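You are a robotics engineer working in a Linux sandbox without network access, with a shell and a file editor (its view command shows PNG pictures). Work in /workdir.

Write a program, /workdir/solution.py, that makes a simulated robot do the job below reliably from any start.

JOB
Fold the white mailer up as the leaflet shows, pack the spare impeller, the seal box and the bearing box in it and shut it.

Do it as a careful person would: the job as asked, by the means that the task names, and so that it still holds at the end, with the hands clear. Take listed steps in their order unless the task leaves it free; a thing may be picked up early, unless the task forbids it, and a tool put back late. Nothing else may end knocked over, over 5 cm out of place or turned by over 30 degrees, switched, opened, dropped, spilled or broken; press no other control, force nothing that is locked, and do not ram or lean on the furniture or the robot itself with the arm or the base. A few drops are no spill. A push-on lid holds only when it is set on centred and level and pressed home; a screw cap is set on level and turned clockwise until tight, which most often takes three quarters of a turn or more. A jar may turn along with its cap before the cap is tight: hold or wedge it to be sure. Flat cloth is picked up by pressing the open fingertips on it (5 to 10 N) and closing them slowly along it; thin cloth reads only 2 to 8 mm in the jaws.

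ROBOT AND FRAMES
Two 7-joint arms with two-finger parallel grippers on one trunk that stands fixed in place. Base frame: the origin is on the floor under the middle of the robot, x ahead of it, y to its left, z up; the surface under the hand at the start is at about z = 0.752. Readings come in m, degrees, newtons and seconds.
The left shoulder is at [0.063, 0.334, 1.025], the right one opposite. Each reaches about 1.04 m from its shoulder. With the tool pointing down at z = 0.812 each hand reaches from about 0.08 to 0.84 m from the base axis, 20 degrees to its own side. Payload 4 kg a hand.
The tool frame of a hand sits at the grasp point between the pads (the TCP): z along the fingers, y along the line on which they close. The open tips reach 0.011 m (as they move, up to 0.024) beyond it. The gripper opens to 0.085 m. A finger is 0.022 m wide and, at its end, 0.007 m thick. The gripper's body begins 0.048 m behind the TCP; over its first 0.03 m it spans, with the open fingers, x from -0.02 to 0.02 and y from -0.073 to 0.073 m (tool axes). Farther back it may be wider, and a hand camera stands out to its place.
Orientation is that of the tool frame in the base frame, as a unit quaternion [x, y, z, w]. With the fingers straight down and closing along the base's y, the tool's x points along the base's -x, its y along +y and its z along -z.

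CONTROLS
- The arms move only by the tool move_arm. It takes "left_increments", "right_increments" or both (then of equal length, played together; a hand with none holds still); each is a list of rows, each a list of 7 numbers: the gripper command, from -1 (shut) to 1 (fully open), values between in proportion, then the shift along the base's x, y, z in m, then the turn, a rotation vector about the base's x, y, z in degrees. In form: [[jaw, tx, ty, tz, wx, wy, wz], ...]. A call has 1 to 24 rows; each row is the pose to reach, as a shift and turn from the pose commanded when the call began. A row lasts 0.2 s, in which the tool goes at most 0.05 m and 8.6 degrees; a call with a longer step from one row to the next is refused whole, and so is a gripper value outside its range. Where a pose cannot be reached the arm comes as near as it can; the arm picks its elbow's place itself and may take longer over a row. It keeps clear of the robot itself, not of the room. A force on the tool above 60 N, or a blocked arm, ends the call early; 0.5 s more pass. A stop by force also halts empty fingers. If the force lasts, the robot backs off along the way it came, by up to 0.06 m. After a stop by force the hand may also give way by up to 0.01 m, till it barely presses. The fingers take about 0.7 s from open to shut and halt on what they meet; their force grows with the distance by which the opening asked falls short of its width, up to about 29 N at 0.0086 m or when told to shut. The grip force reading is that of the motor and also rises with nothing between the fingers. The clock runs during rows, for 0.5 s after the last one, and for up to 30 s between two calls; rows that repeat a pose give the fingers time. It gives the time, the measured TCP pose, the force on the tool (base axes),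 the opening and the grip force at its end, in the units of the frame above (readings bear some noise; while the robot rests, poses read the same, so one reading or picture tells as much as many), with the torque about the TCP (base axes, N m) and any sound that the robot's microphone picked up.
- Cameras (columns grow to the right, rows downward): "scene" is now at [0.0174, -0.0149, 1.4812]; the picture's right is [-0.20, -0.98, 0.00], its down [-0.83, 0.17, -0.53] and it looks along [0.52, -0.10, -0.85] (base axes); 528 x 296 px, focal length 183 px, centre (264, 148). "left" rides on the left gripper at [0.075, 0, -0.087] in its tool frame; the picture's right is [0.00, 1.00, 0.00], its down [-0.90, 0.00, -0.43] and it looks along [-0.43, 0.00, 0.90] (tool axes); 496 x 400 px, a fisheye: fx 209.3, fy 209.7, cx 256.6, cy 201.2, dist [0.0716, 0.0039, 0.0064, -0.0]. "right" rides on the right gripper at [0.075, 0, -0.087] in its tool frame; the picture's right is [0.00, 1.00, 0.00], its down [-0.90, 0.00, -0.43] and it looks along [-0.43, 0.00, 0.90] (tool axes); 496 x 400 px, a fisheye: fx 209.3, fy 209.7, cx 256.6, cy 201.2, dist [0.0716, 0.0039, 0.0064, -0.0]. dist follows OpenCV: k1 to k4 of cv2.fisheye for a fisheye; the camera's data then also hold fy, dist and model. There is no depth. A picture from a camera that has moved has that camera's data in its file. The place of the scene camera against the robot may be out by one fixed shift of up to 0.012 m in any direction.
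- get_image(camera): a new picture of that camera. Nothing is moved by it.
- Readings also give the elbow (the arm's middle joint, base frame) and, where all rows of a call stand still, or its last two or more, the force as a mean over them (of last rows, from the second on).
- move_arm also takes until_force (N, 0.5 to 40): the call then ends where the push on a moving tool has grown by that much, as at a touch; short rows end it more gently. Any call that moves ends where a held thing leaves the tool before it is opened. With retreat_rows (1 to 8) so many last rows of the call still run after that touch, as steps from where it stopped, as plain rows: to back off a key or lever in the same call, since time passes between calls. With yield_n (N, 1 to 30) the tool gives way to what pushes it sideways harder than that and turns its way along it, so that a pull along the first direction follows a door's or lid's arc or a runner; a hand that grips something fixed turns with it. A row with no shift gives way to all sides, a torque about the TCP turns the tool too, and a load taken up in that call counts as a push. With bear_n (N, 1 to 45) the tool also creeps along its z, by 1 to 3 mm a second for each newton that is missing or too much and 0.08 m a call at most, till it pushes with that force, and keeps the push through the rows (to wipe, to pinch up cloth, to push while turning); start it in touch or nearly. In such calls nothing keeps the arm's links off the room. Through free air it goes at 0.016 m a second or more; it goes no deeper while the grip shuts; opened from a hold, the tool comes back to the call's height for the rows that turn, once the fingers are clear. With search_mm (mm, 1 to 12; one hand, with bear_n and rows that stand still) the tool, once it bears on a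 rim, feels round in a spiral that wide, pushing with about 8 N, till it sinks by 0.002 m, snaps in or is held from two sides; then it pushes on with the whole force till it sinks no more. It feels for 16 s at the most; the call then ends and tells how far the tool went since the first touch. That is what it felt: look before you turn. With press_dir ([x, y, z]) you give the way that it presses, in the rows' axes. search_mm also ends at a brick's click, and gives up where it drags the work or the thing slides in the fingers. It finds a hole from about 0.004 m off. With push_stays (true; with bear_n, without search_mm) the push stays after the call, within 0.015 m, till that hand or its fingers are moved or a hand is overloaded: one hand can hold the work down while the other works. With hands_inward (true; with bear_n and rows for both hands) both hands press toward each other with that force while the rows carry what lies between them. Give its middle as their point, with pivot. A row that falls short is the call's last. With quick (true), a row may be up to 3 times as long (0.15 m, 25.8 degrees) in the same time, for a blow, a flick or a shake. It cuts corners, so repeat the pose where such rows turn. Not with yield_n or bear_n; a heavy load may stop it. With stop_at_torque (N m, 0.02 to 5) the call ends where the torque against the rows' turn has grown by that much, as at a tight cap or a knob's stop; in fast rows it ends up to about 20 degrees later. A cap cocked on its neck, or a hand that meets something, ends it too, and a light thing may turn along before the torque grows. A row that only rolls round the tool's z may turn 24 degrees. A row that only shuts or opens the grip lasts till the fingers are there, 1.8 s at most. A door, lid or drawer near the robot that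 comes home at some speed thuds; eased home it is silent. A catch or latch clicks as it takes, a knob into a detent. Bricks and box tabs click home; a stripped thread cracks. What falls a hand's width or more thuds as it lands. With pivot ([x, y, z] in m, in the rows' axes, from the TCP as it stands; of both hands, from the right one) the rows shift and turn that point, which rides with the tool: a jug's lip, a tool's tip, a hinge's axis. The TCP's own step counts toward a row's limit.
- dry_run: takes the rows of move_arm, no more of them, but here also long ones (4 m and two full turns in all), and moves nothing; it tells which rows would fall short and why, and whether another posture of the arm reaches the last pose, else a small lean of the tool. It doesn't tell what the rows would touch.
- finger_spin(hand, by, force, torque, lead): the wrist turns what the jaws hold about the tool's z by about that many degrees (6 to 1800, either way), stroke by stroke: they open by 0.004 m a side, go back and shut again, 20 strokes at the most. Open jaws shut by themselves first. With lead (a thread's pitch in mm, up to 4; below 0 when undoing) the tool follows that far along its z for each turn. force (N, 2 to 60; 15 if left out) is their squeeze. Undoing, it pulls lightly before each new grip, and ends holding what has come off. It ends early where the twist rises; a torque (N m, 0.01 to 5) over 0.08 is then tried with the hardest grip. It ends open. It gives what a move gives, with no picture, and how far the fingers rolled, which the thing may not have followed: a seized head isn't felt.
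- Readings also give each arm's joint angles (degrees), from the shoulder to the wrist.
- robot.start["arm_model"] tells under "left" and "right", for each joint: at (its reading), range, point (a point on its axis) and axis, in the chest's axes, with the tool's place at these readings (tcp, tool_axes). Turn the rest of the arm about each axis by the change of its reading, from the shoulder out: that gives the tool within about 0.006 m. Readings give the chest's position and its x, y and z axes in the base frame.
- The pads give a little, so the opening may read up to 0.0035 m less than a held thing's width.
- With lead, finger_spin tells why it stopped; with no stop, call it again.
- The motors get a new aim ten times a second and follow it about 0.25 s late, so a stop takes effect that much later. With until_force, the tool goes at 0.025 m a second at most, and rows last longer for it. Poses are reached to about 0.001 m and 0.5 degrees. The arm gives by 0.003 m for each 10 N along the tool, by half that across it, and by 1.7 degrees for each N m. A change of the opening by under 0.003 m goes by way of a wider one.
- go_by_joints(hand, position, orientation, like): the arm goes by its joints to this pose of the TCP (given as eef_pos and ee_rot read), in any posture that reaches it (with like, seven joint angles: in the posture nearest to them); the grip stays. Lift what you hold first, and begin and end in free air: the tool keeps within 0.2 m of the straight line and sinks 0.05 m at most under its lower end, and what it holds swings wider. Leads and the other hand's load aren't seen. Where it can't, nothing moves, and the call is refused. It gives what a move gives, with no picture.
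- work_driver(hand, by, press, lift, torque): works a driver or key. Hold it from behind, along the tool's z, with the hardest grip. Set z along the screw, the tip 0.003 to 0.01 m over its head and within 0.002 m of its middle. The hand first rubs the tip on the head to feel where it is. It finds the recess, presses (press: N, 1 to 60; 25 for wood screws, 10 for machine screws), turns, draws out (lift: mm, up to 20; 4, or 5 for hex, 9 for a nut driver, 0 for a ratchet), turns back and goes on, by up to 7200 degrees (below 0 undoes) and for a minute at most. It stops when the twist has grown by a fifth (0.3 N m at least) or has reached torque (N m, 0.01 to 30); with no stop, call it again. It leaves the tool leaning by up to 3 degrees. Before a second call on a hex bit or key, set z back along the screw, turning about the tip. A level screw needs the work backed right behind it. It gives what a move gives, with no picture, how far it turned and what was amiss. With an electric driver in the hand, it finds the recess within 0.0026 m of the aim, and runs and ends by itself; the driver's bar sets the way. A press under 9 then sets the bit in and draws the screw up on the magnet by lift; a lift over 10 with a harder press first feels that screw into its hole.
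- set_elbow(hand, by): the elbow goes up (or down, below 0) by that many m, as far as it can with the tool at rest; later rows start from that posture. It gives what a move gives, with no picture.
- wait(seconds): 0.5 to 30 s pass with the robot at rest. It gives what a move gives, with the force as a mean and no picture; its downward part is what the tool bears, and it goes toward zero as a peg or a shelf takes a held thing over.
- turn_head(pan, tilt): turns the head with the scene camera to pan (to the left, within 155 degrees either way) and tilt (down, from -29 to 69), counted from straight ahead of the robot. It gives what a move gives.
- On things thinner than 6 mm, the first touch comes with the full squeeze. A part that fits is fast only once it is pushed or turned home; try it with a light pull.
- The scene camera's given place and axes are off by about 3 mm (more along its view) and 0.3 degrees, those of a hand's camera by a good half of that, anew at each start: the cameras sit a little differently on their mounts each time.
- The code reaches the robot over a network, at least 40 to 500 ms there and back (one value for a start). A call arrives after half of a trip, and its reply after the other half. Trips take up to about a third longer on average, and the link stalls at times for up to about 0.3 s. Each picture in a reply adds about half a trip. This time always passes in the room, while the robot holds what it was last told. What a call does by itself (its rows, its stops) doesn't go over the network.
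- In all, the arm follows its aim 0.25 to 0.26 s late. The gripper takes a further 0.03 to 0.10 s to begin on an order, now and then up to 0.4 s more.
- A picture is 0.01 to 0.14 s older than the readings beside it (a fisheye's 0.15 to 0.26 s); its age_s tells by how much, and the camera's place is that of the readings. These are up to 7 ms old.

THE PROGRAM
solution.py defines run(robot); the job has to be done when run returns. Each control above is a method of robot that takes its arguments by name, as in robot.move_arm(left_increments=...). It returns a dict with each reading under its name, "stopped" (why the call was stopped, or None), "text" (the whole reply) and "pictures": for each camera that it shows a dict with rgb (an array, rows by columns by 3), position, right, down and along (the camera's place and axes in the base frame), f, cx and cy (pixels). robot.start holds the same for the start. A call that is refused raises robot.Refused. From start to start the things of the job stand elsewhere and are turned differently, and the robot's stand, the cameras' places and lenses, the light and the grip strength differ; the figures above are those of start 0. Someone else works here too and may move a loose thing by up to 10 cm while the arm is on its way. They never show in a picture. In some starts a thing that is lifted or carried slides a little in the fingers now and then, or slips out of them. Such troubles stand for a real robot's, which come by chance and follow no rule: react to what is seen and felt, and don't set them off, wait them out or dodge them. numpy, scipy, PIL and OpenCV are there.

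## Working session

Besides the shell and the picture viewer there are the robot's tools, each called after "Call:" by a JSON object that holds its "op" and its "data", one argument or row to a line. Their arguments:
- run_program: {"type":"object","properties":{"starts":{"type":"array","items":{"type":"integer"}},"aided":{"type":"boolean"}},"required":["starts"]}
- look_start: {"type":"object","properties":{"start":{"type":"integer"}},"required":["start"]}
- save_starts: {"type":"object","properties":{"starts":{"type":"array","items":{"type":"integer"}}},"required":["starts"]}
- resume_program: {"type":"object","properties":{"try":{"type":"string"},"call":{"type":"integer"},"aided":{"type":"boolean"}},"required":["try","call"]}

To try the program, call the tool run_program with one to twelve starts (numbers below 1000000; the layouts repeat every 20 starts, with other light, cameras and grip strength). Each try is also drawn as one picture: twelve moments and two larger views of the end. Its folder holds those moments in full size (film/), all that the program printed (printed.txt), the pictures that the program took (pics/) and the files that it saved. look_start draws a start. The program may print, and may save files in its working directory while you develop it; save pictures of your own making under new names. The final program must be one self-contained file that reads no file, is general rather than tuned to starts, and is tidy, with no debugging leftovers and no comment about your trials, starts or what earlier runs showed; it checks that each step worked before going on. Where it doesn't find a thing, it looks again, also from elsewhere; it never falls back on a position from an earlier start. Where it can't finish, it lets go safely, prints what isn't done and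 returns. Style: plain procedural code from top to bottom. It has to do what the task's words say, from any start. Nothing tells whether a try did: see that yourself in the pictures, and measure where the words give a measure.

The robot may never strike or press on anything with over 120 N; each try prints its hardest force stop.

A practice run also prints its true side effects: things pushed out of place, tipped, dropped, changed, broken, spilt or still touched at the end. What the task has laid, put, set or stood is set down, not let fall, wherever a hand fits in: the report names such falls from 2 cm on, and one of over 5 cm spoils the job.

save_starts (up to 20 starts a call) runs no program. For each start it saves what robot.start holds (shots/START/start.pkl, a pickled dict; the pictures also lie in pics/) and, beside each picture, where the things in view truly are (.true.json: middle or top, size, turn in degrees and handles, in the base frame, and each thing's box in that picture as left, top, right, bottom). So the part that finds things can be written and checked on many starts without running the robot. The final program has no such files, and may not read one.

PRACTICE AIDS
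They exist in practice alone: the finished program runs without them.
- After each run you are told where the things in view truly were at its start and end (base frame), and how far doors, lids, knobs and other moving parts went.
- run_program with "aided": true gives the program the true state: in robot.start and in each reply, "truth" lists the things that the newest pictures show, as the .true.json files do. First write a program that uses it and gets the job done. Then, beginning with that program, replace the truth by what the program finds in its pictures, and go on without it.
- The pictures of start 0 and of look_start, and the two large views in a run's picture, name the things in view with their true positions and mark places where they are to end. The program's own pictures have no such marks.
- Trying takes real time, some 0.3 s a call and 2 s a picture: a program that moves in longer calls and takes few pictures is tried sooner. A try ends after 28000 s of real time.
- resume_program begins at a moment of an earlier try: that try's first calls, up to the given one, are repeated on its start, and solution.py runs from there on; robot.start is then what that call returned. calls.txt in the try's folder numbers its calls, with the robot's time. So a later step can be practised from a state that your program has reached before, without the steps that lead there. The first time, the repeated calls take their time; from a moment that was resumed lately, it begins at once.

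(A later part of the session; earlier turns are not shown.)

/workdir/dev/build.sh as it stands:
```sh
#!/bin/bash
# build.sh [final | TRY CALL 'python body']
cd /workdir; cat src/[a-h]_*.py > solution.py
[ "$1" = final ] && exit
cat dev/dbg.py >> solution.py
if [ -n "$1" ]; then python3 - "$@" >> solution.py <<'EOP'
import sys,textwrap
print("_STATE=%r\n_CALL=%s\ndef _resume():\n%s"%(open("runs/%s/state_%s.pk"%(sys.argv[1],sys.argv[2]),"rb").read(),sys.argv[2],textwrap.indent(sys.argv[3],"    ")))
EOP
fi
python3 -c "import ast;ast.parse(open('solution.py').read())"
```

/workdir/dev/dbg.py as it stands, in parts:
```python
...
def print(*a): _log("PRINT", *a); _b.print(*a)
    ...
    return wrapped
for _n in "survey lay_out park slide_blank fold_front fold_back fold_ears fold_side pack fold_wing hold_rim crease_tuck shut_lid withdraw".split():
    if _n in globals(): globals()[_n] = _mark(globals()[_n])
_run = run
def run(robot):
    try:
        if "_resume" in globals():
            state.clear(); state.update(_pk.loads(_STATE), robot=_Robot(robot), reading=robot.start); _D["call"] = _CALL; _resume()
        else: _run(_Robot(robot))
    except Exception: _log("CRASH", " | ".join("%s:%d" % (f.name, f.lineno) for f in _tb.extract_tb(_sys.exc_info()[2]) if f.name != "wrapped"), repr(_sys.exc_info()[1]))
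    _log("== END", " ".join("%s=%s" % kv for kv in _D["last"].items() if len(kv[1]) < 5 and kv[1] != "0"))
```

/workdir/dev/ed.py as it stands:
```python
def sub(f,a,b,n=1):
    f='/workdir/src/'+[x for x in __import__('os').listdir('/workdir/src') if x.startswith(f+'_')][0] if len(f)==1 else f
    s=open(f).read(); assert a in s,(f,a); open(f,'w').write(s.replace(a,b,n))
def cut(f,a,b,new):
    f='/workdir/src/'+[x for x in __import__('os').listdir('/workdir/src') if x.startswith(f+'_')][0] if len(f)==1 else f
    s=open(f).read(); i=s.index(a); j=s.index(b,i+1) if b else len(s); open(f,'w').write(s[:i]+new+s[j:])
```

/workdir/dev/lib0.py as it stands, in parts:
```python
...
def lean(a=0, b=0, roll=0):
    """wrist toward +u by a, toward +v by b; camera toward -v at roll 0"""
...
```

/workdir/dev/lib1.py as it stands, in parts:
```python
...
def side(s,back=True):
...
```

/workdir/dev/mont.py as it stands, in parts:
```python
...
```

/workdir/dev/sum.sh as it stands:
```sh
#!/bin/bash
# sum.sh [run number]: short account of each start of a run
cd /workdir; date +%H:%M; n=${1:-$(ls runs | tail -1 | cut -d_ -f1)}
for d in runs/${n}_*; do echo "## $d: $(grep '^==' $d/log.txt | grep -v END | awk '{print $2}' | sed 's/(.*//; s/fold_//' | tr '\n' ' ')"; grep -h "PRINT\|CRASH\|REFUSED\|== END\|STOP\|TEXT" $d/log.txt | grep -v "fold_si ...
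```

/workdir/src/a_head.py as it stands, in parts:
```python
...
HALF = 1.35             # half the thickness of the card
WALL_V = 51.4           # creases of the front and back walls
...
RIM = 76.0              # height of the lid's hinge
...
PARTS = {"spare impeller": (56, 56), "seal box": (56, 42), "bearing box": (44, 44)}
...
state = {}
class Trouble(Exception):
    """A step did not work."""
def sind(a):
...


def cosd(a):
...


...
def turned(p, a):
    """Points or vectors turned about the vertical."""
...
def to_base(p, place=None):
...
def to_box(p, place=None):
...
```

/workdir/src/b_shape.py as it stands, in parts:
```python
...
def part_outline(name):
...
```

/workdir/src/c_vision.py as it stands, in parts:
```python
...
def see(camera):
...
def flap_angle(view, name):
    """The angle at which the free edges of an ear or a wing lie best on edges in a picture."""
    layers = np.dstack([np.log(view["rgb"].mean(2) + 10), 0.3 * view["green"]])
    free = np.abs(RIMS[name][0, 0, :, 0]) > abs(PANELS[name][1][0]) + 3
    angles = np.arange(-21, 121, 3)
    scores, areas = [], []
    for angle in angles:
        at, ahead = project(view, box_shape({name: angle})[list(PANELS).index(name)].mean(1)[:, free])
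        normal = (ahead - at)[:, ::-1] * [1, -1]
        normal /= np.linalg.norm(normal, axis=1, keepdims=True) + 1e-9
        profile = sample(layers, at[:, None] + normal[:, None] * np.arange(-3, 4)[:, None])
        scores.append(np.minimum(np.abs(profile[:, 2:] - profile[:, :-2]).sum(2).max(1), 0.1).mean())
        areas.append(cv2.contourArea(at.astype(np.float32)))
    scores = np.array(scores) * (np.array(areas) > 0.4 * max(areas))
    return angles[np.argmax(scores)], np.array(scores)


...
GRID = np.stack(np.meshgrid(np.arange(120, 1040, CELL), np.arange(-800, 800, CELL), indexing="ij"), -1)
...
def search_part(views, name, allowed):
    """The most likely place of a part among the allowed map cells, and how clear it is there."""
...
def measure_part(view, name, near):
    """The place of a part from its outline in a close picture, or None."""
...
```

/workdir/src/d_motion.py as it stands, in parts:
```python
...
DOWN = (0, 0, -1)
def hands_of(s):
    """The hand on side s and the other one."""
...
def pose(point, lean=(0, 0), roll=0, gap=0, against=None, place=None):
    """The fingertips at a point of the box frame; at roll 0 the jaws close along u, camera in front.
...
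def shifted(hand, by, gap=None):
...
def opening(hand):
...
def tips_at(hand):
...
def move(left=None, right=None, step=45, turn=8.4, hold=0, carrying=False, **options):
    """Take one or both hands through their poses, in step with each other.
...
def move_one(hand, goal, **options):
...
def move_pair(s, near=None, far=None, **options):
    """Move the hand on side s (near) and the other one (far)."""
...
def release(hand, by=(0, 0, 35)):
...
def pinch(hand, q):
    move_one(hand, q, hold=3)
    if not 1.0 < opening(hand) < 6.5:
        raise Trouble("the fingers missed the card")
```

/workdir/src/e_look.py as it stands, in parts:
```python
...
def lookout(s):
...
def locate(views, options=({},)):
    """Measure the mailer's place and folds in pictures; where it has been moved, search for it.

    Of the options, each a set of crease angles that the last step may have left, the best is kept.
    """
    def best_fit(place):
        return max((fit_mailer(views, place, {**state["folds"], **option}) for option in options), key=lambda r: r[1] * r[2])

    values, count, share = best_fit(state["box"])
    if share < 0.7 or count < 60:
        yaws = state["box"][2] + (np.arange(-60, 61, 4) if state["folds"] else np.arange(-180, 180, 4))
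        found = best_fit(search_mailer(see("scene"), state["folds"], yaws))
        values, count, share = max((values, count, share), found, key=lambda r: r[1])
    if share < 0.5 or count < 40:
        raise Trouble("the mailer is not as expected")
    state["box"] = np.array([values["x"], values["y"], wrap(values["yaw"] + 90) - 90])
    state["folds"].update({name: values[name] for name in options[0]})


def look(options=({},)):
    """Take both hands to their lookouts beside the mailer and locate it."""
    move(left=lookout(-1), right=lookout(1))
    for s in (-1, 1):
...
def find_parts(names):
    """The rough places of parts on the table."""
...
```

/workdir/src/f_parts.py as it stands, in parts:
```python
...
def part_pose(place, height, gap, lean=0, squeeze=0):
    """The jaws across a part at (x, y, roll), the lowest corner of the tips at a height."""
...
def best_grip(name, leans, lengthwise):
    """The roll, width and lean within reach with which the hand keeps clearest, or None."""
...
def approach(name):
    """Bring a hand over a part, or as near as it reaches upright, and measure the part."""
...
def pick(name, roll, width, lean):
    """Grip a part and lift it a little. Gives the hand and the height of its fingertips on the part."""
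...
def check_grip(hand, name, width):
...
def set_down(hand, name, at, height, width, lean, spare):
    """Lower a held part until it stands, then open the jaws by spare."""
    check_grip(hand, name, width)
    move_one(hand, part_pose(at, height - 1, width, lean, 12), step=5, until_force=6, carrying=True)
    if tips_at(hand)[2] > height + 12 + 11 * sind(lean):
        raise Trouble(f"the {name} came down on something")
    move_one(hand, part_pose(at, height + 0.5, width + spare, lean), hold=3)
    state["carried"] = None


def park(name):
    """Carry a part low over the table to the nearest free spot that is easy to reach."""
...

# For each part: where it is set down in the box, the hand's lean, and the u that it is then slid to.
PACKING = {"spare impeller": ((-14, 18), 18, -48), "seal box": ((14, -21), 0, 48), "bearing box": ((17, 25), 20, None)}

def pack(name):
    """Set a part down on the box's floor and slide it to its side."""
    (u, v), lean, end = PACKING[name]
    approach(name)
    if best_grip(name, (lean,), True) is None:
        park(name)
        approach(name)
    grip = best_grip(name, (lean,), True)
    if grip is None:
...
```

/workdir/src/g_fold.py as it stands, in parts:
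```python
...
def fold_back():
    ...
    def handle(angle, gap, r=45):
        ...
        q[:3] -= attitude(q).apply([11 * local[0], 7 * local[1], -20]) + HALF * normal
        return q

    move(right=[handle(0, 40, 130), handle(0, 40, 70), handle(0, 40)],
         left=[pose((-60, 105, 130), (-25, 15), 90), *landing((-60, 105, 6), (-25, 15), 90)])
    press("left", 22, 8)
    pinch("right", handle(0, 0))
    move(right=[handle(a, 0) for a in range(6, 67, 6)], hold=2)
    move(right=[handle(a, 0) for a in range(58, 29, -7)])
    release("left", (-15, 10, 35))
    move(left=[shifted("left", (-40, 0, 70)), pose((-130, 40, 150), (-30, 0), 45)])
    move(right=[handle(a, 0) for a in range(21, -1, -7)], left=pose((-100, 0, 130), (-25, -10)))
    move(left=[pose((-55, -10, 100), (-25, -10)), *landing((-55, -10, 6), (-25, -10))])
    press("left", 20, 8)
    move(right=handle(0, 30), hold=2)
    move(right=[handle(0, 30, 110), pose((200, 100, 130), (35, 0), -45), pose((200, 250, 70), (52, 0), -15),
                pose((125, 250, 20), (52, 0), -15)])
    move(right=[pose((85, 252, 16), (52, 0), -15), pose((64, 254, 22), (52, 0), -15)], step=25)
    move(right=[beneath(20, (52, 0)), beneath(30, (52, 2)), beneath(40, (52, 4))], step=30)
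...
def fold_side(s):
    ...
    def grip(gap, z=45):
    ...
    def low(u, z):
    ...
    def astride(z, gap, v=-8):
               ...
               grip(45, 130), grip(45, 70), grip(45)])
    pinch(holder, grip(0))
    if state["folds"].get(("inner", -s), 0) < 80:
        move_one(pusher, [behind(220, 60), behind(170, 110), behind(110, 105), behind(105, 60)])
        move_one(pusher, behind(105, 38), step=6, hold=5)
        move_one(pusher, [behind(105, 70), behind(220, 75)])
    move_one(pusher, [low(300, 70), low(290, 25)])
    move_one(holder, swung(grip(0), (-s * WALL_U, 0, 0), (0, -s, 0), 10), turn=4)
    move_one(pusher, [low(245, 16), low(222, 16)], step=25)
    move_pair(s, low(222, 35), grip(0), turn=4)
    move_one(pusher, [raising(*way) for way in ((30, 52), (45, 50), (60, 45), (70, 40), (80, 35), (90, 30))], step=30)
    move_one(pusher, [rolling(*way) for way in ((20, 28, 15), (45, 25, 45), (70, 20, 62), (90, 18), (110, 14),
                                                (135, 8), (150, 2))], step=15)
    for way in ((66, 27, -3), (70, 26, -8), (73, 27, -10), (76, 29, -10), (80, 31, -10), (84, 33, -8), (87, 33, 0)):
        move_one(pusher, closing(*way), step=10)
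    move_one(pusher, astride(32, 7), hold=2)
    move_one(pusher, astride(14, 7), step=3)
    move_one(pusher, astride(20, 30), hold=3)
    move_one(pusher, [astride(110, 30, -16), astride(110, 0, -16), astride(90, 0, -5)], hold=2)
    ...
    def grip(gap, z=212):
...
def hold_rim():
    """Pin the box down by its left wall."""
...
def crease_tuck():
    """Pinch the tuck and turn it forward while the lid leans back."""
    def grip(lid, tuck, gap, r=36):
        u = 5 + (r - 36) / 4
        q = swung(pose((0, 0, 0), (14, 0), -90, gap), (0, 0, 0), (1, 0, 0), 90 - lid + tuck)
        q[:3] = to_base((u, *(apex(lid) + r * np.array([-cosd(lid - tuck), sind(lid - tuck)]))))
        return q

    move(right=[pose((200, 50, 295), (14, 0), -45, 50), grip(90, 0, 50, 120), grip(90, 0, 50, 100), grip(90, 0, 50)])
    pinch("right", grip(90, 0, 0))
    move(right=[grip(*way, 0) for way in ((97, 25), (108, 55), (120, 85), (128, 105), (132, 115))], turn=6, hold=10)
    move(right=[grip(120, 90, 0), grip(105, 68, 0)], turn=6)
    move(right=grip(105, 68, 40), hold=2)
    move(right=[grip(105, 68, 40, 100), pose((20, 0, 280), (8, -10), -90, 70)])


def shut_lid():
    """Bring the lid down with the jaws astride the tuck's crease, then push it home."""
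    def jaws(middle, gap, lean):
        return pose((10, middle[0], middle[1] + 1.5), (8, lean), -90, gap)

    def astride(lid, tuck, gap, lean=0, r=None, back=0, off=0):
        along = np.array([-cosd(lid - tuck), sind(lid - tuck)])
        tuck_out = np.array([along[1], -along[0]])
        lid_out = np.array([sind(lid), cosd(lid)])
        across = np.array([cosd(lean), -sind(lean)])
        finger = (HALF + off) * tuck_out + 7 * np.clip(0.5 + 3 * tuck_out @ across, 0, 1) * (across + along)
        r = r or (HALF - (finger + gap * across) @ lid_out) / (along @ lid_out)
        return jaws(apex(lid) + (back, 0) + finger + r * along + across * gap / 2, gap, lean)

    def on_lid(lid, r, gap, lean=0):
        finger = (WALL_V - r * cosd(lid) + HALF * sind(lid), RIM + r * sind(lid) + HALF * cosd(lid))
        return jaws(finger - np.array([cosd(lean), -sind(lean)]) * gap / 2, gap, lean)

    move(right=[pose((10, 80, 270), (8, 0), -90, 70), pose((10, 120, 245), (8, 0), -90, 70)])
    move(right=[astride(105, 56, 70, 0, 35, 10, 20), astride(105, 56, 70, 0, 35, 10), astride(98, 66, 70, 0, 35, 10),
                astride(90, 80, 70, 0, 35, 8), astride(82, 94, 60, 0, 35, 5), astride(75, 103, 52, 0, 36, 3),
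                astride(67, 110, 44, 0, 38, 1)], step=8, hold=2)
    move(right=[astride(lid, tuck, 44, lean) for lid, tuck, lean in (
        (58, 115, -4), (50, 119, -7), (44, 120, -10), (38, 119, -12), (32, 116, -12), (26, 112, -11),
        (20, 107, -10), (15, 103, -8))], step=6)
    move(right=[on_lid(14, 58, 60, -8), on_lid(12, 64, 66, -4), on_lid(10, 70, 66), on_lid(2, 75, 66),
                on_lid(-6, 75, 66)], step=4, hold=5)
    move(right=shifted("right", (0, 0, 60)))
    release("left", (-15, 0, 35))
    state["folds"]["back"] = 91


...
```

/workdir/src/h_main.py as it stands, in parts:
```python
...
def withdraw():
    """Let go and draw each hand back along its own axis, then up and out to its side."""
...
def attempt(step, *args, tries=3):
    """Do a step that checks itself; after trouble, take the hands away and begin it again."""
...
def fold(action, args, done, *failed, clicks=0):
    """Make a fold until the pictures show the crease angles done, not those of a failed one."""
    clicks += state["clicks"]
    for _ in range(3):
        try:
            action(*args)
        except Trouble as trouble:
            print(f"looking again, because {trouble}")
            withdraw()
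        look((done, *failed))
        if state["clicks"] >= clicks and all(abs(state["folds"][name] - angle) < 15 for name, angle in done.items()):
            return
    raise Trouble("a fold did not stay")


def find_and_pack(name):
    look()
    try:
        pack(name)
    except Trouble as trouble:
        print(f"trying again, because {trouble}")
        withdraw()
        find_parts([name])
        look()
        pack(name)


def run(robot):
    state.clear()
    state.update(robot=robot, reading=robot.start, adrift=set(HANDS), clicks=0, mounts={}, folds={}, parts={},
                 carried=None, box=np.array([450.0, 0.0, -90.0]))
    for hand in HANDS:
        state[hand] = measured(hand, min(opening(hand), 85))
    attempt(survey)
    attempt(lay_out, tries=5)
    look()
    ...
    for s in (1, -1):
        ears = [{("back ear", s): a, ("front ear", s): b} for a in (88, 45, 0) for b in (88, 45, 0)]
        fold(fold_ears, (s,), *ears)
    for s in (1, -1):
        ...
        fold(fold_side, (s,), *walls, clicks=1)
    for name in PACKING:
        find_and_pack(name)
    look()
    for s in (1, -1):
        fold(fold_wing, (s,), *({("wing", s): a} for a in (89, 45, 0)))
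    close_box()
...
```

```bash
cd /workdir; python3 - <<'E'
exec(open('/workdir/dev/ed.py').read())
sub('c','''    scores = np.array(scores) * (np.array(areas) > 0.4 * max(areas))
    return angles[np.argmax(scores)], np.array(scores)''','''    return angles[np.argmax(np.array(scores) * (np.array(areas) > 0.4 * max(areas)))]''')
sub('e','''    state["folds"].update({name: values[name] for name in options[0]})
''','''    state["folds"].update({name: values[name] for name in options[0]})
    for name in options[0]:
        if name[0] in ("front ear", "back ear", "wing"):
            state["folds"].update({wall: values[wall] for wall in ("front", "back")})
            state["folds"][name] = flap_angle(views[name[1] > 0], name)
''')
sub('h','for a in (88, 45, 0) for b in (88, 45, 0)]','for a in (88, 0) for b in (88, 0)]')
sub('h','for a in (89, 45, 0)))','for a in (89, 0)))')
sub('h','all(abs(state["folds"][name] - angle) < 15 for','all(state["folds"][name] > angle - 18 for')
sub('d','''    move_one(hand, q, hold=3)
    if not 1.0 < opening(hand) < 6.5:
        raise Trouble("the fingers missed the card")
''','''    move_one(hand, q, hold=3)
    check_pinch(hand)


def check_pinch(hand):
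    if not 1.0 < opening(hand) < 6.5:
        raise Trouble("the card is not in the fingers")
''')
sub('g','''    move(right=[handle(a, 0) for a in range(58, 29, -7)])
''','''    move(right=[handle(a, 0) for a in range(58, 29, -7)])
    check_pinch("right")
''')
sub('g','''    move_one(pusher, [low(245, 16), low(222, 16)], step=25)
    move_pair(s, low(222, 35), grip(0), turn=4)
''','''    check_pinch(holder)
    move_one(pusher, [low(245, 16), low(222, 16)], step=25)
    move_pair(s, low(222, 35), grip(0), turn=4)
    check_pinch(holder)
''')
sub('g','''    move(right=[grip(120, 90, 0), grip(105, 68, 0)], turn=6)
''','''    move(right=[grip(120, 90, 0), grip(105, 68, 0)], turn=6)
    check_pinch("right")
''')
sub('f','''def pack(name):''','''def look_inside(s):
    """Look straight down into the box. Gives the places of the parts in it, in the box frame."""
    hand = hands_of(s)[0]
    move_one(hand, [pose((150 * s, -30, 150), roll=-45 * s), pose((75 * s, -20, 115), roll=-90 * s)])
    view = see(hand)
    found = {}
    for name in PARTS:
        score, near = search_part([view], name, (np.abs(to_box(GRID)) < (75, 40)).all(-1))
        if score > 0.1:
            exact = measure_part(view, name, near)
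            place = np.r_[near, state["box"][2]] if exact is None else exact
            found[name] = np.r_[to_box(place[:2]), place[2] - state["box"][2]]
    return found


def drag(hand, start, end):
    """Slide a part over the box's floor with the shut fingertips on its top."""
    def tips(place, height):
        u, v = place[0] * 0.8, place[1]
        return pose((u, v, height), (-0.2 * u, -np.clip(0.75 * v + 3, 0, 20)), against=DOWN)

    move_one(hand, [tips(start, height) for height in (115, 60, 26)])
    move_one(hand, state[hand], hold=3, bear_n=5, press_dir=list(DOWN))
    move_one(hand, shifted(hand, np.r_[end[:2] - start[:2], 0]), step=4, bear_n=5, press_dir=list(DOWN))
    release(hand)
    move_one(hand, tips(end, 115))


def pack(name):''')
E
dev/build.sh 042_start14 215 'f=look_inside(-1); print(f)
drag("left",f["spare impeller"],np.array([-20,-10.])); f=look_inside(-1); print(f)
drag("left",f["spare impeller"],np.array([-57,20.])); f=look_inside(-1); print(f)
drag("left",f["spare impeller"],np.array([-48,18.])); f=look_inside(-1); print(f)
move(left=[pose((-150,-30,150),roll=45),lookout(-1)])
pack("seal box"); f=look_inside(1); print(f)
drag("right",f["seal box"],np.array([30,0.])); f=look_inside(1); print(f)
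drag("right",f["seal box"],np.array([57,-27.])); f=look_inside(1); print(f)
drag("right",f["seal box"],np.array([48,-21.])); f=look_inside(1); print(f)
move(right=[pose((150,-30,150),roll=-45),lookout(1)])
pack("bearing box"); f=look_inside(1); print(f)
drag("right",f["bearing box"],np.array([30,25.])); f=look_inside(1); print(f)
'
```

```text
(no output)
```

Call:
{"op": "resume_program", "data": {
  "try": "042_start14",
  "call": 215,
  "aided": true
}}

```text
start 14: the program ran to its end; ended at 565 s after 91 calls; force stops 0; side effects: none; picture: runs/043_start14/film.png
truly, at the start (base frame, m): white mailer middle [0.436, -0.028, 0.753], turned -81.0 degrees; spare impeller middle [0.352, 0.368, 0.76], turned 37.0 degrees; white mailer inside top [0.44, -0.027, 0.755], turned -81.0 degrees; seal box middle [0.596, -0.29, 0.76], turned -121.0 degrees; bearing box middle [0.35, -0.283, 0.76], turned 121.0 degrees; white mailer right inner wall middle [0.469, -0.237, 0.753], turned to 0.0 degrees (shut 90.0, open 0.0); white mailer right wall top middle [0.463, -0.197, 0.753], turned to 0.0 degrees (shut 90.0, open 0.0); white mailer right outer wall middle [0.457, -0.157, 0.753], turned to -0.0 degrees (shut 90.0, open 0.0); white mailer right back ear middle [0.54, -0.125, 0.753], turned to 0.0 degrees (shut 90.0, open 0.0); white mailer left wall top middle [0.409, 0.142, 0.753], turned to 0.0 degrees (shut 90.0, open 0.0); white mailer left inner wall middle [0.403, 0.181, 0.753], turned to 0.0 degrees (shut 90.0, open 0.0); white mailer left outer wall middle [0.416, 0.102, 0.753], turned to -0.0 degrees (shut 90.0, open 0.0); white mailer right front ear middle [0.367, -0.153, 0.753], turned to -0.0 degrees (shut 90.0, open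 0.0); white mailer left back ear middle [0.505, 0.097, 0.753], turned to 0.0 degrees (shut 90.0, open 0.0); white mailer right lid wing middle [0.626, -0.109, 0.753], turned to 0.0 degrees (shut 90.0, open 0.0); white mailer left front ear middle [0.332, 0.07, 0.753], turned to -0.0 degrees (shut 90.0, open 0.0)
truly, at the end (base frame, m): white mailer middle [0.448, 0.005, 0.753], turned -89.0 degrees; spare impeller middle [0.466, 0.059, 0.763], turned -41.0 degrees; white mailer inside top [0.452, 0.005, 0.755], turned -89.0 degrees; seal box middle [0.427, -0.047, 0.763], turned -90.0 degrees; bearing box middle [0.475, -0.022, 0.763], turned -179.0 degrees; white mailer right wall top middle [0.449, -0.086, 0.829], turned to 86.0 degrees (shut 90.0, open 0.0); white mailer right lid wing middle [0.514, -0.104, 0.877], turned to 1.1 degrees (shut 90.0, open 0.0); white mailer right inner wall middle [0.449, -0.082, 0.792], turned to 93.4 degrees (shut 90.0, open 0.0); white mailer right front ear middle [0.42, -0.086, 0.79], turned to 89.5 degrees (shut 90.0, open 0.0); white mailer right outer wall middle [0.449, -0.089, 0.791], turned to 89.6 degrees (shut 90.0, open 0.0); white mailer right back ear middle [0.482, -0.085, 0.792], turned to 89.4 degrees (shut 90.0, open 0.0); white mailer lid middle [0.513, 0.005, 0.878], turned to 0.0 degrees (shut 90.0, open 0.0); white mailer front wall middle [0.396, 0.004, 0.791], turned to 89.8 degrees (shut 90.0, open 0.0); white mailer tuck flap middle [0.521, 0.006, 0.961], turned to 1.0 degrees (shut 90.0, open 0.0); white mailer back wall middle [0.503, 0.005, 0.791], turned to 83.8 degrees (shut 90.0, open 0.0); white mailer left lid wing middle [0.511, 0.115, 0.877], turned to 0.8 degrees (shut 90.0, open 0.0)
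truly, parts that move: white mailer right inner wall turns from 90 (shut) to 0 (open) degrees: 0 at the start, 0 to 110.9 on the way, 93.4 at the end; white mailer right wall top turns from 90 (shut) to 0 (open) degrees: 0 at the start, 0 to 92.6 on the way, 86 at the end; white mailer right outer wall turns from 90 (shut) to 0 (open) degrees: -0 at the start, -0 to 90.3 on the way, 89.6 at the end; white mailer right back ear turns from 90 (shut) to 0 (open) degrees: 0 at the start, -26.9 to 155.4 on the way, 89.4 at the end; white mailer left wall top turns from 90 (shut) to 0 (open) degrees: 0 at the start, 0 to 92.6 on the way, 89.7 at the end; white mailer left inner wall turns from 90 (shut) to 0 (open) degrees: 0 at the start, 0 to 109.9 on the way, 89.8 at the end; white mailer left outer wall turns from 90 (shut) to 0 (open) degrees: -0 at the start, -0.1 to 90.3 on the way, 89.6 at the end; white mailer right front ear turns from 90 (shut) to 0 (open) degrees: -0 at the start, -35.4 to 155.5 on the way, 89.5 at the end
{'spare impeller': array([-48.01560316,  18.14070341,  88.84931327])}
{'spare impeller': array([-32.54470502,   3.04222314,  88.29187033])}
{'spare impeller': array([-57.6579365 ,  20.43071714,  89.41847684])}
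{'spare impeller': array([-56.08206143,  20.6519573 ,  89.38655722])}
{'spare impeller': array([-56.60359313,  19.30138381,  88.4873971 ]), 'seal box': array([ 49.01096327, -20.98281124, 179.30107327])}
{'spare impeller': array([-56.06779276,  20.02986116,  88.59876368]), 'seal box': array([ 32.82336049,  -1.4061655 , 178.43659282])}
{'spare impeller': array([-56.35709389,  19.73168024,  88.48378634]), 'seal box': array([ 54.47116096, -25.37105819, 178.09583829])}
{'spare impeller': array([-56.87589734,  19.79587142,  88.74999178]), 'seal box': array([ 49.59951458, -21.92204085, 179.36229572])}
{'spare impeller': array([-56.79294605,  19.28740342,  89.13810067]), 'seal box': array([ 49.33481438, -22.3550556 , 179.71354121]), 'bearing box': array([15.309492  , 25.38757918, 89.75330708])}
{'spare impeller': array([-55.91347217,  19.72081319,  88.4578605 ]), 'seal box': array([ 49.79012418, -22.77642158, 179.45961764]), 'bearing box': array([25.82721484, 25.29551899, 90.12564181])}
```

```bash
cd /workdir; d=$(ls -d runs/* | tail -1); grep -v "pick\|approach\|sight_part\|look_inside.*[0-9])$" $d/log.txt | cut -c1-230 | sed 's/array//g'; python3 dev/mont.py /tmp/m.png 3 1 $(ls $d/*lookinside*.pkl | tail -3)
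```

```text
#216 406s look_inside:841  L(-75,-21,114)F(-1,-0,0) | bw=84 bea=(285,-104,8)y-150 fw=90 lbe=89 lfe=90 liw=90 llw=1 low=90 lwt=90 lid=1 rlw=1 sea=(297,142,8)y-32 imp=(-48,19,11)y48 tf=1 mai=(-1,0,1)y-0
#217 0s look_inside:842 get_image
PRINT {'spare impeller': ([-48.01560316,  18.14070341,  88.84931327])}
#218 410s drag:859  L(-38,18,29)F(0,0,-0) | rbe=89 riw=93
#219 412s drag:860  L(-39,19,22)F(0,1,-0)
#220 414s drag:861  L(-11,-10,17)F(-2,0,5) | rfe=90 row=90 rwt=86 imp=(-31,2,17)y48t13
#221 415s drag:862  L(-11,-11,50)F(0,-0,-0) | imp=(-32,4,11)y48
#222 417s drag:863  L(-15,-8,116)F(-0,0,1)
#224 0s look_inside:842 get_image
PRINT {'spare impeller': ([-32.54470502,   3.04222314,  88.29187033])}
#225 424s drag:859  L(-27,3,28)F(-0,-1,-0)
#226 425s drag:860  L(-27,4,20)F(-0,1,0)
#227 427s drag:861  L(-51,21,19)F(1,0,3) | lid=0 imp=(-57,20,11)y48
#228 428s drag:862  L(-51,20,52)F(0,0,-0)
#229 430s drag:863  L(-45,21,120)F(0,-1,0)
#231 0s look_inside:842 get_image
PRINT {'spare impeller': ([-57.6579365 ,  20.43071714,  89.41847684])}
#232 437s drag:859  L(-46,21,30)F(-0,0,0)
#233 438s drag:860  L(-46,21,21)F(0,-1,-1)
#234 439s drag:861  L(-36,19,19)F(-1,1,4) | imp=(-55,20,11)y48
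#235 440s drag:862  L(-37,18,50)F(-0,-0,0) | imp=(-55,19,11)y48
#236 441s drag:863  L(-38,18,120)F(-1,-0,1)
#238 0s look_inside:842 get_image
PRINT {'spare impeller': ([-56.08206143,  20.6519573 ,  89.38655722])}
#239 448s _resume:1427  L(-240,70,181)F(1,-0,1)
== pack('seal box',) @239 bw=84 fw=90 lbe=89 lfe=90 liw=90 llw=1 low=90 lwt=90 rlw=1 tf=1 rbe=89 riw=93 rfe=90 row=90 rwt=86
   PART seal box moved 10 err(-1.2,1.0,0.9)
   PART seal box moved 1 err(-0.7,1.5,0.4)
#249 460s pack:887  R(225,-21,23)F(0,0,-1)g56.1 | sea=(225,-20,29)y-0
#250 463s pack:889  R(14,-21,88)F(1,0,-0)g56.1 | sea=(13,-19,95)y-0
#251 467s set_down:786  R(14,-21,5)F(1,1,1)g56.1 | sea=(13,-19,11)y-0 STOP stopped in row 17 (right hand): the force on the tool changed by as much as was asked; the commanded pose now lies on the row's line, as far along as the t
#252 469s set_down:789  R(14,-21,4)F(1,1,-1)g63.9
#253 470s pack:891  R(14,-21,31)F(0,1,-1)g63.9
#254 471s pack:894  R(14,-21,30)F(1,-1,1)
#255 473s pack:895  R(-30,-21,4)F(-0,-1,0)
#256 476s pack:896  R(9,-22,5)F(0,0,0) | sea=(49,-20,11)y-1
#257 477s pack:897  R(3,-21,30)F(1,-0,1)
#258 479s pack:898  R(241,70,180)F(-0,0,-0)
#260 0s look_inside:842 get_image
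PRINT {'spare impeller': ([-56.60359313,  19.30138381,  88.4873971 ]), 'seal box': ([ 49.01096327, -20.98281124, 179.30107327])}
#261 486s drag:859  R(39,-21,28)F(0,0,-0)
#262 488s drag:860  R(39,-21,19)F(-0,-0,0)
#263 490s drag:861  R(20,1,19)F(1,-1,3) | sea=(33,-2,11)y-1
#264 491s drag:862  R(20,0,52)F(-0,0,-0)
#265 492s drag:863  R(25,-1,116)F(0,1,-1)
#267 0s look_inside:842 get_image
PRINT {'spare impeller': ([-56.06779276,  20.02986116,  88.59876368]), 'seal box': ([ 32.82336049,  -1.4061655 , 178.43659282])}
#268 499s drag:859  R(25,-2,27)F(1,0,-0)
#269 501s drag:860  R(26,-1,19)F(-1,-0,3)
#270 503s drag:861  R(49,-26,19)F(-1,3,5) | sea=(54,-24,11)y-1
#271 504s drag:862  R(50,-27,51)F(-0,-1,-1) | sea=(54,-25,11)y-1
#272 505s drag:863  R(46,-27,116)F(-0,-0,-0)
#274 0s look_inside:842 get_image
PRINT {'spare impeller': ([-56.35709389,  19.73168024,  88.48378634]), 'seal box': ([ 54.47116096, -25.37105819, 178.09583829])}
#275 512s drag:859  R(43,-26,27)F(0,0,-0)
#276 514s drag:860  R(43,-25,19)F(-1,1,2)
#277 515s drag:861  R(39,-22,19)F(3,-2,6) | sea=(50,-22,11)y-1
#278 515s drag:862  R(37,-21,52)F(0,1,-0)
#279 516s drag:863  R(39,-21,116)F(0,-1,-0)
#281 0s look_inside:842 get_image
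PRINT {'spare impeller': ([-56.87589734,  19.79587142,  88.74999178]), 'seal box': ([ 49.59951458, -21.92204085, 179.36229572])}
#282 523s _resume:1432  R(240,70,180)F(0,1,0)
== pack('bearing box',) @282 bw=84 fw=90 lbe=89 lfe=90 liw=90 llw=1 low=90 lwt=90 rlw=1 tf=1 rbe=89 riw=93 rfe=90 row=90 rwt=86
   PART bearing box moved 7 err(0.6,0.3,-89.8)
   PART bearing box moved 1 err(0.0,0.0,90.0)
#292 538s pack:887  R(225,26,25)F(0,0,-0)g44.1 | bea=(224,25,29)y-90
#293 541s pack:889  R(17,26,90)F(0,0,-0)g44.1 | bea=(16,27,94)y-90
#294 545s set_down:786  R(16,26,8)F(1,1,2)g44.1 | bea=(16,26,11)y-90
#295 546s set_down:789  R(16,26,8)F(1,-0,1)g52.0
#296 548s pack:891  R(17,27,34)F(1,0,-0)g52.0
#297 550s pack:898  R(240,70,181)F(0,0,0)
#299 0s look_inside:842 get_image
PRINT {'spare impeller': ([-56.79294605,  19.28740342,  89.13810067]), 'seal box': ([ 49.33481438, -22.3550556 , 179.71354121]), 'bearing box': ([15.309492  , 25.38757918, 89.75330708])}
#300 557s drag:859  R(11,25,30)F(1,-1,-0)
#301 559s drag:860  R(11,25,22)F(1,0,4)
#302 560s drag:861  R(24,25,23)F(-2,0,3) | bea=(25,27,11)y-90
#303 561s drag:862  R(26,24,55)F(0,-1,-0) | bea=(26,26,11)y-90
#304 562s drag:863  R(25,26,120)F(0,0,-0)
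#306 0s look_inside:842 get_image
PRINT {'spare impeller': ([-55.91347217,  19.72081319,  88.4578605 ]), 'seal box': ([ 49.79012418, -22.77642158, 179.45961764]), 'bearing box': ([25.82721484, 25.29551899, 90.12564181])}
== END bw=84 fw=90 lbe=89 lfe=90 liw=90 llw=1 low=90 lwt=90 rlw=1 tf=1 rbe=89 riw=93 rfe=90 row=90 rwt=86
```

View /tmp/m.png

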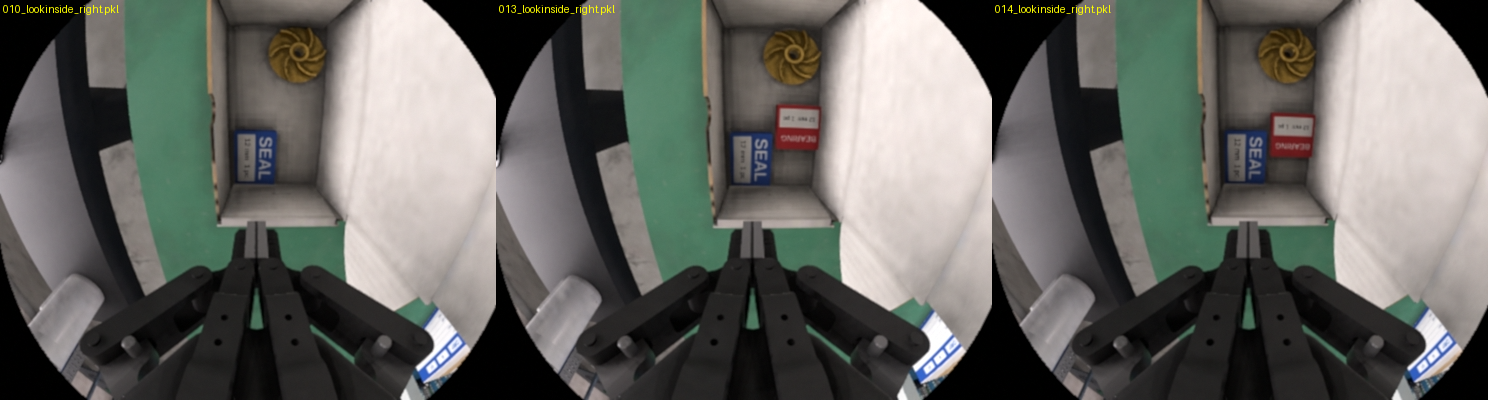

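```bash
cd /workdir; python3 - <<'E'
exec(open('/workdir/dev/ed.py').read())
cut('f','# For each part','def look_inside','''# For each part: its place on the box's floor, the u at which it is set down, and the hand's lean.
PACKING = {"spare impeller": ((-48, 18), -14, 18), "seal box": ((48, -21), 14, 0), "bearing box": ((19, 25), 19, 20)}


''')
cut('f','def drag(',None,'''def drag(hand, start, by):
    """Slide a part over the box's floor with the shut fingertips on its top."""
    def tips(place, height):
        return pose((0.95 * place[0], place[1], height), (-0.33 * place[0], -np.clip(0.75 * place[1] + 3, 0, 20)), against=DOWN)

    bearing = dict(bear_n=5, press_dir=list(DOWN))
    move_one(hand, [tips(start, height) for height in (115, 60, 42)])
    move_one(hand, tips(start, 14), step=5, until_force=3)
    move_one(hand, state[hand], hold=3, **bearing)
    move_one(hand, shifted(hand, np.r_[by * (1 + 1.5 / np.linalg.norm(by)), 0]), step=4, **bearing)
    release(hand)
    move_one(hand, tips(start + by, 115))


def tidy_inside(s):
    """Check that the packed parts lie clear of the wings, the tuck and the free places. Gives their names."""
    for _ in range(5):
        found = look_inside(s)
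        errors = {}
        for name, place in found.items():
            room = (77, 44) - np.abs(turned(part_outline(name), place[2])).max(0)
            goal = np.clip(PACKING[name][0], -room, room + (0, 4))
            if np.any(np.abs(place[:2] - goal) > (3, 4)):
                errors[name] = goal - place[:2]
        if not errors:
            break
        name = max(errors, key=lambda name: np.linalg.norm(errors[name]))
        drag(hands_of(s)[0], found[name][:2], errors[name])
    move_pair(s, [pose((150 * s, -30, 150), roll=-45 * s), lookout(s)])
    return set(found)


def pack(name):
    """Set a part down on the box's floor and push it to its side."""
    (end, v), u, lean = PACKING[name]
    approach(name)
    if best_grip(name, (lean,), True) is None:
        park(name)
        approach(name)
    grip = best_grip(name, (lean,), True)
    if grip is None:
        raise Trouble(f"the {name} is out of reach")
    width = grip[1]
    hand, height = pick(name, *grip)
    s = 1 if hand == "right" else -1

    def at(u):
        return (*to_base((u, v)), state["box"][2] + 90)

    def held(u, rise):
        return part_pose(at(u), height + rise, width, lean, 12)

    move_one(hand, [held(260 * s, 20), held(225 * s, 20)], step=35, carrying=True)
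    check_grip(hand, name, width)
    move_one(hand, [held(185 * s, 92), held(u + 20 * s, 92), held(u, 88), held(u, 76), held(u, 28)], carrying=True)
    set_down(hand, name, at(u), height + 2 * HALF, width, lean, 8)
    on_floor = tips_at(hand)[2] < height + 10 + 11 * sind(lean)
    move_one(hand, part_pose(at(u), 30 if on_floor else 45, width + 8, lean), step=10)
    if end != u and on_floor:
        back = -np.sign(end) * (width / 2 + 11.5)
        move_one(hand, part_pose(at(u), 30, 0, lean), hold=3)
        move_one(hand, [part_pose(at(u + back * 1.12), rise, 0, lean) for rise in (30, 22)], step=12)
        if move_one(hand, part_pose(at(u + back * 1.12), 4.5, 0, lean), step=5, until_force=5):
            move_one(hand, part_pose(at(end + back), 4.5, 0, lean), step=5, until_force=8)
        move_one(hand, [shifted(hand, (np.sign(back) * 4, 0, rise)) for rise in (1, 26)])
    move_one(hand, [part_pose(at(0), 110, state[hand][6], lean), part_pose(at(150 * s), 150, 0, lean), lookout(s)])
''')
sub('f','''    if tips_at(hand)[2] > height + 12 + 11 * sind(lean):
        raise Trouble(f"the {name} came down on something")
    move_one(hand, part_pose(at, height + 0.5, width + spare, lean), hold=3)
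''','''    rest = state[hand][2] - part_pose(at, height, width, lean, 12)[2]
    move_one(hand, part_pose(at, height + max(rest, 0) + 0.5, width + spare, lean), hold=3)
''')
cut('h','def find_and_pack','def run(','''def pack_parts():
    """Pack the parts one by one; after each, look into the box. What is lost on the way is sought again."""
    for _ in range(10):
        name = next(name for name in PACKING if name not in state["packed"])
        try:
            if name not in state["parts"]:
                find_parts([name])
            pack(name)
        except Trouble as trouble:
            print(f"looking again, because {trouble}")
            withdraw()
        state["parts"].pop(name, None)
        look()
        state["packed"] |= attempt(tidy_inside, -1)
        if len(state["packed"]) == len(PACKING):
            return
    raise Trouble("not all parts could be packed")


def close_box():
    """Crease the tuck and shut the lid, until the pictures show it level."""
    stages = [dict(lid=a, tuck=b) for a, b in ((91, 88), (78, 98), (60, 75), (35, 65), (15, 60), (-7, 56), (0, 0))]
    for _ in range(4):
        lid, tuck = state["folds"].get("lid", 0), state["folds"].get("tuck", 0)
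        try:
            hold_rim()
            if tuck < 30:
                crease_tuck()
            if lid < 70:
                lower_lid()
            press_lid()
        except Trouble as trouble:
            print(f"looking again, because {trouble}")
            withdraw()
        look(stages)
        if state["folds"]["lid"] > 86:
            return
    raise Trouble("the lid is not shut")


''')
cut('h','    for name in PACKING:\n        find_and',None,'''    pack_parts()
    look()
    for s in (1, -1):
        fold(fold_wing, (s,), *({("wing", s): a} for a in (89, 0)))
    close_box()
''')
sub('h','carried=None,','packed=set(), carried=None,')
cut('g','def shut_lid','    def astride(lid','''def jaws(middle, gap, lean):
    """The right hand over the lid with its jaws one behind the other, their middle at (v, z)."""
    return pose((10, middle[0], middle[1] + 1.5), (8, lean), -90, gap)


def lower_lid():
    """Bring the lid down with the jaws astride the tuck's crease, until the tuck is behind the front wall."""
''')
cut('g','    def on_lid(','    move(right=[pose((10, 80, 270)','')
cut('g','    move(right=[on_lid(14',None,'''

def press_lid():
    """Push the lid home with the rear finger."""
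    def on_lid(lid, r, gap, lean=0):
        finger = (WALL_V - r * cosd(lid) + HALF * sind(lid), RIM + r * sind(lid) + HALF * cosd(lid))
        return jaws(finger - np.array([cosd(lean), -sind(lean)]) * gap / 2, gap, lean)

    if tips_at("right")[0] > 100:
        move(right=[on_lid(80, 75, 60) + [0, -120, 0, 0, 0, 0, 0], on_lid(45, 75, 60), on_lid(25, 62, 60)])
    move(right=[on_lid(14, 58, 60, -8), on_lid(12, 64, 66, -4), on_lid(10, 70, 66), on_lid(2, 75, 66),
                on_lid(-6, 75, 66)], step=4, hold=5)
    move(right=shifted("right", (0, 0, 60)))
    release("left", (-15, 0, 35))
    state["folds"]["back"] = 91


''')
sub('dev/dbg.py','shut_lid withdraw','lower_lid press_lid drag withdraw')
E
sed -i 's/shut_lid\.\*left/_lid.*left/; s/fold_side\.\*heard/set_down.*as was asked\\|drag.*as was asked\\|fold_side.*heard/' dev/sum.sh; dev/build.sh
```

```text
(no output)
```

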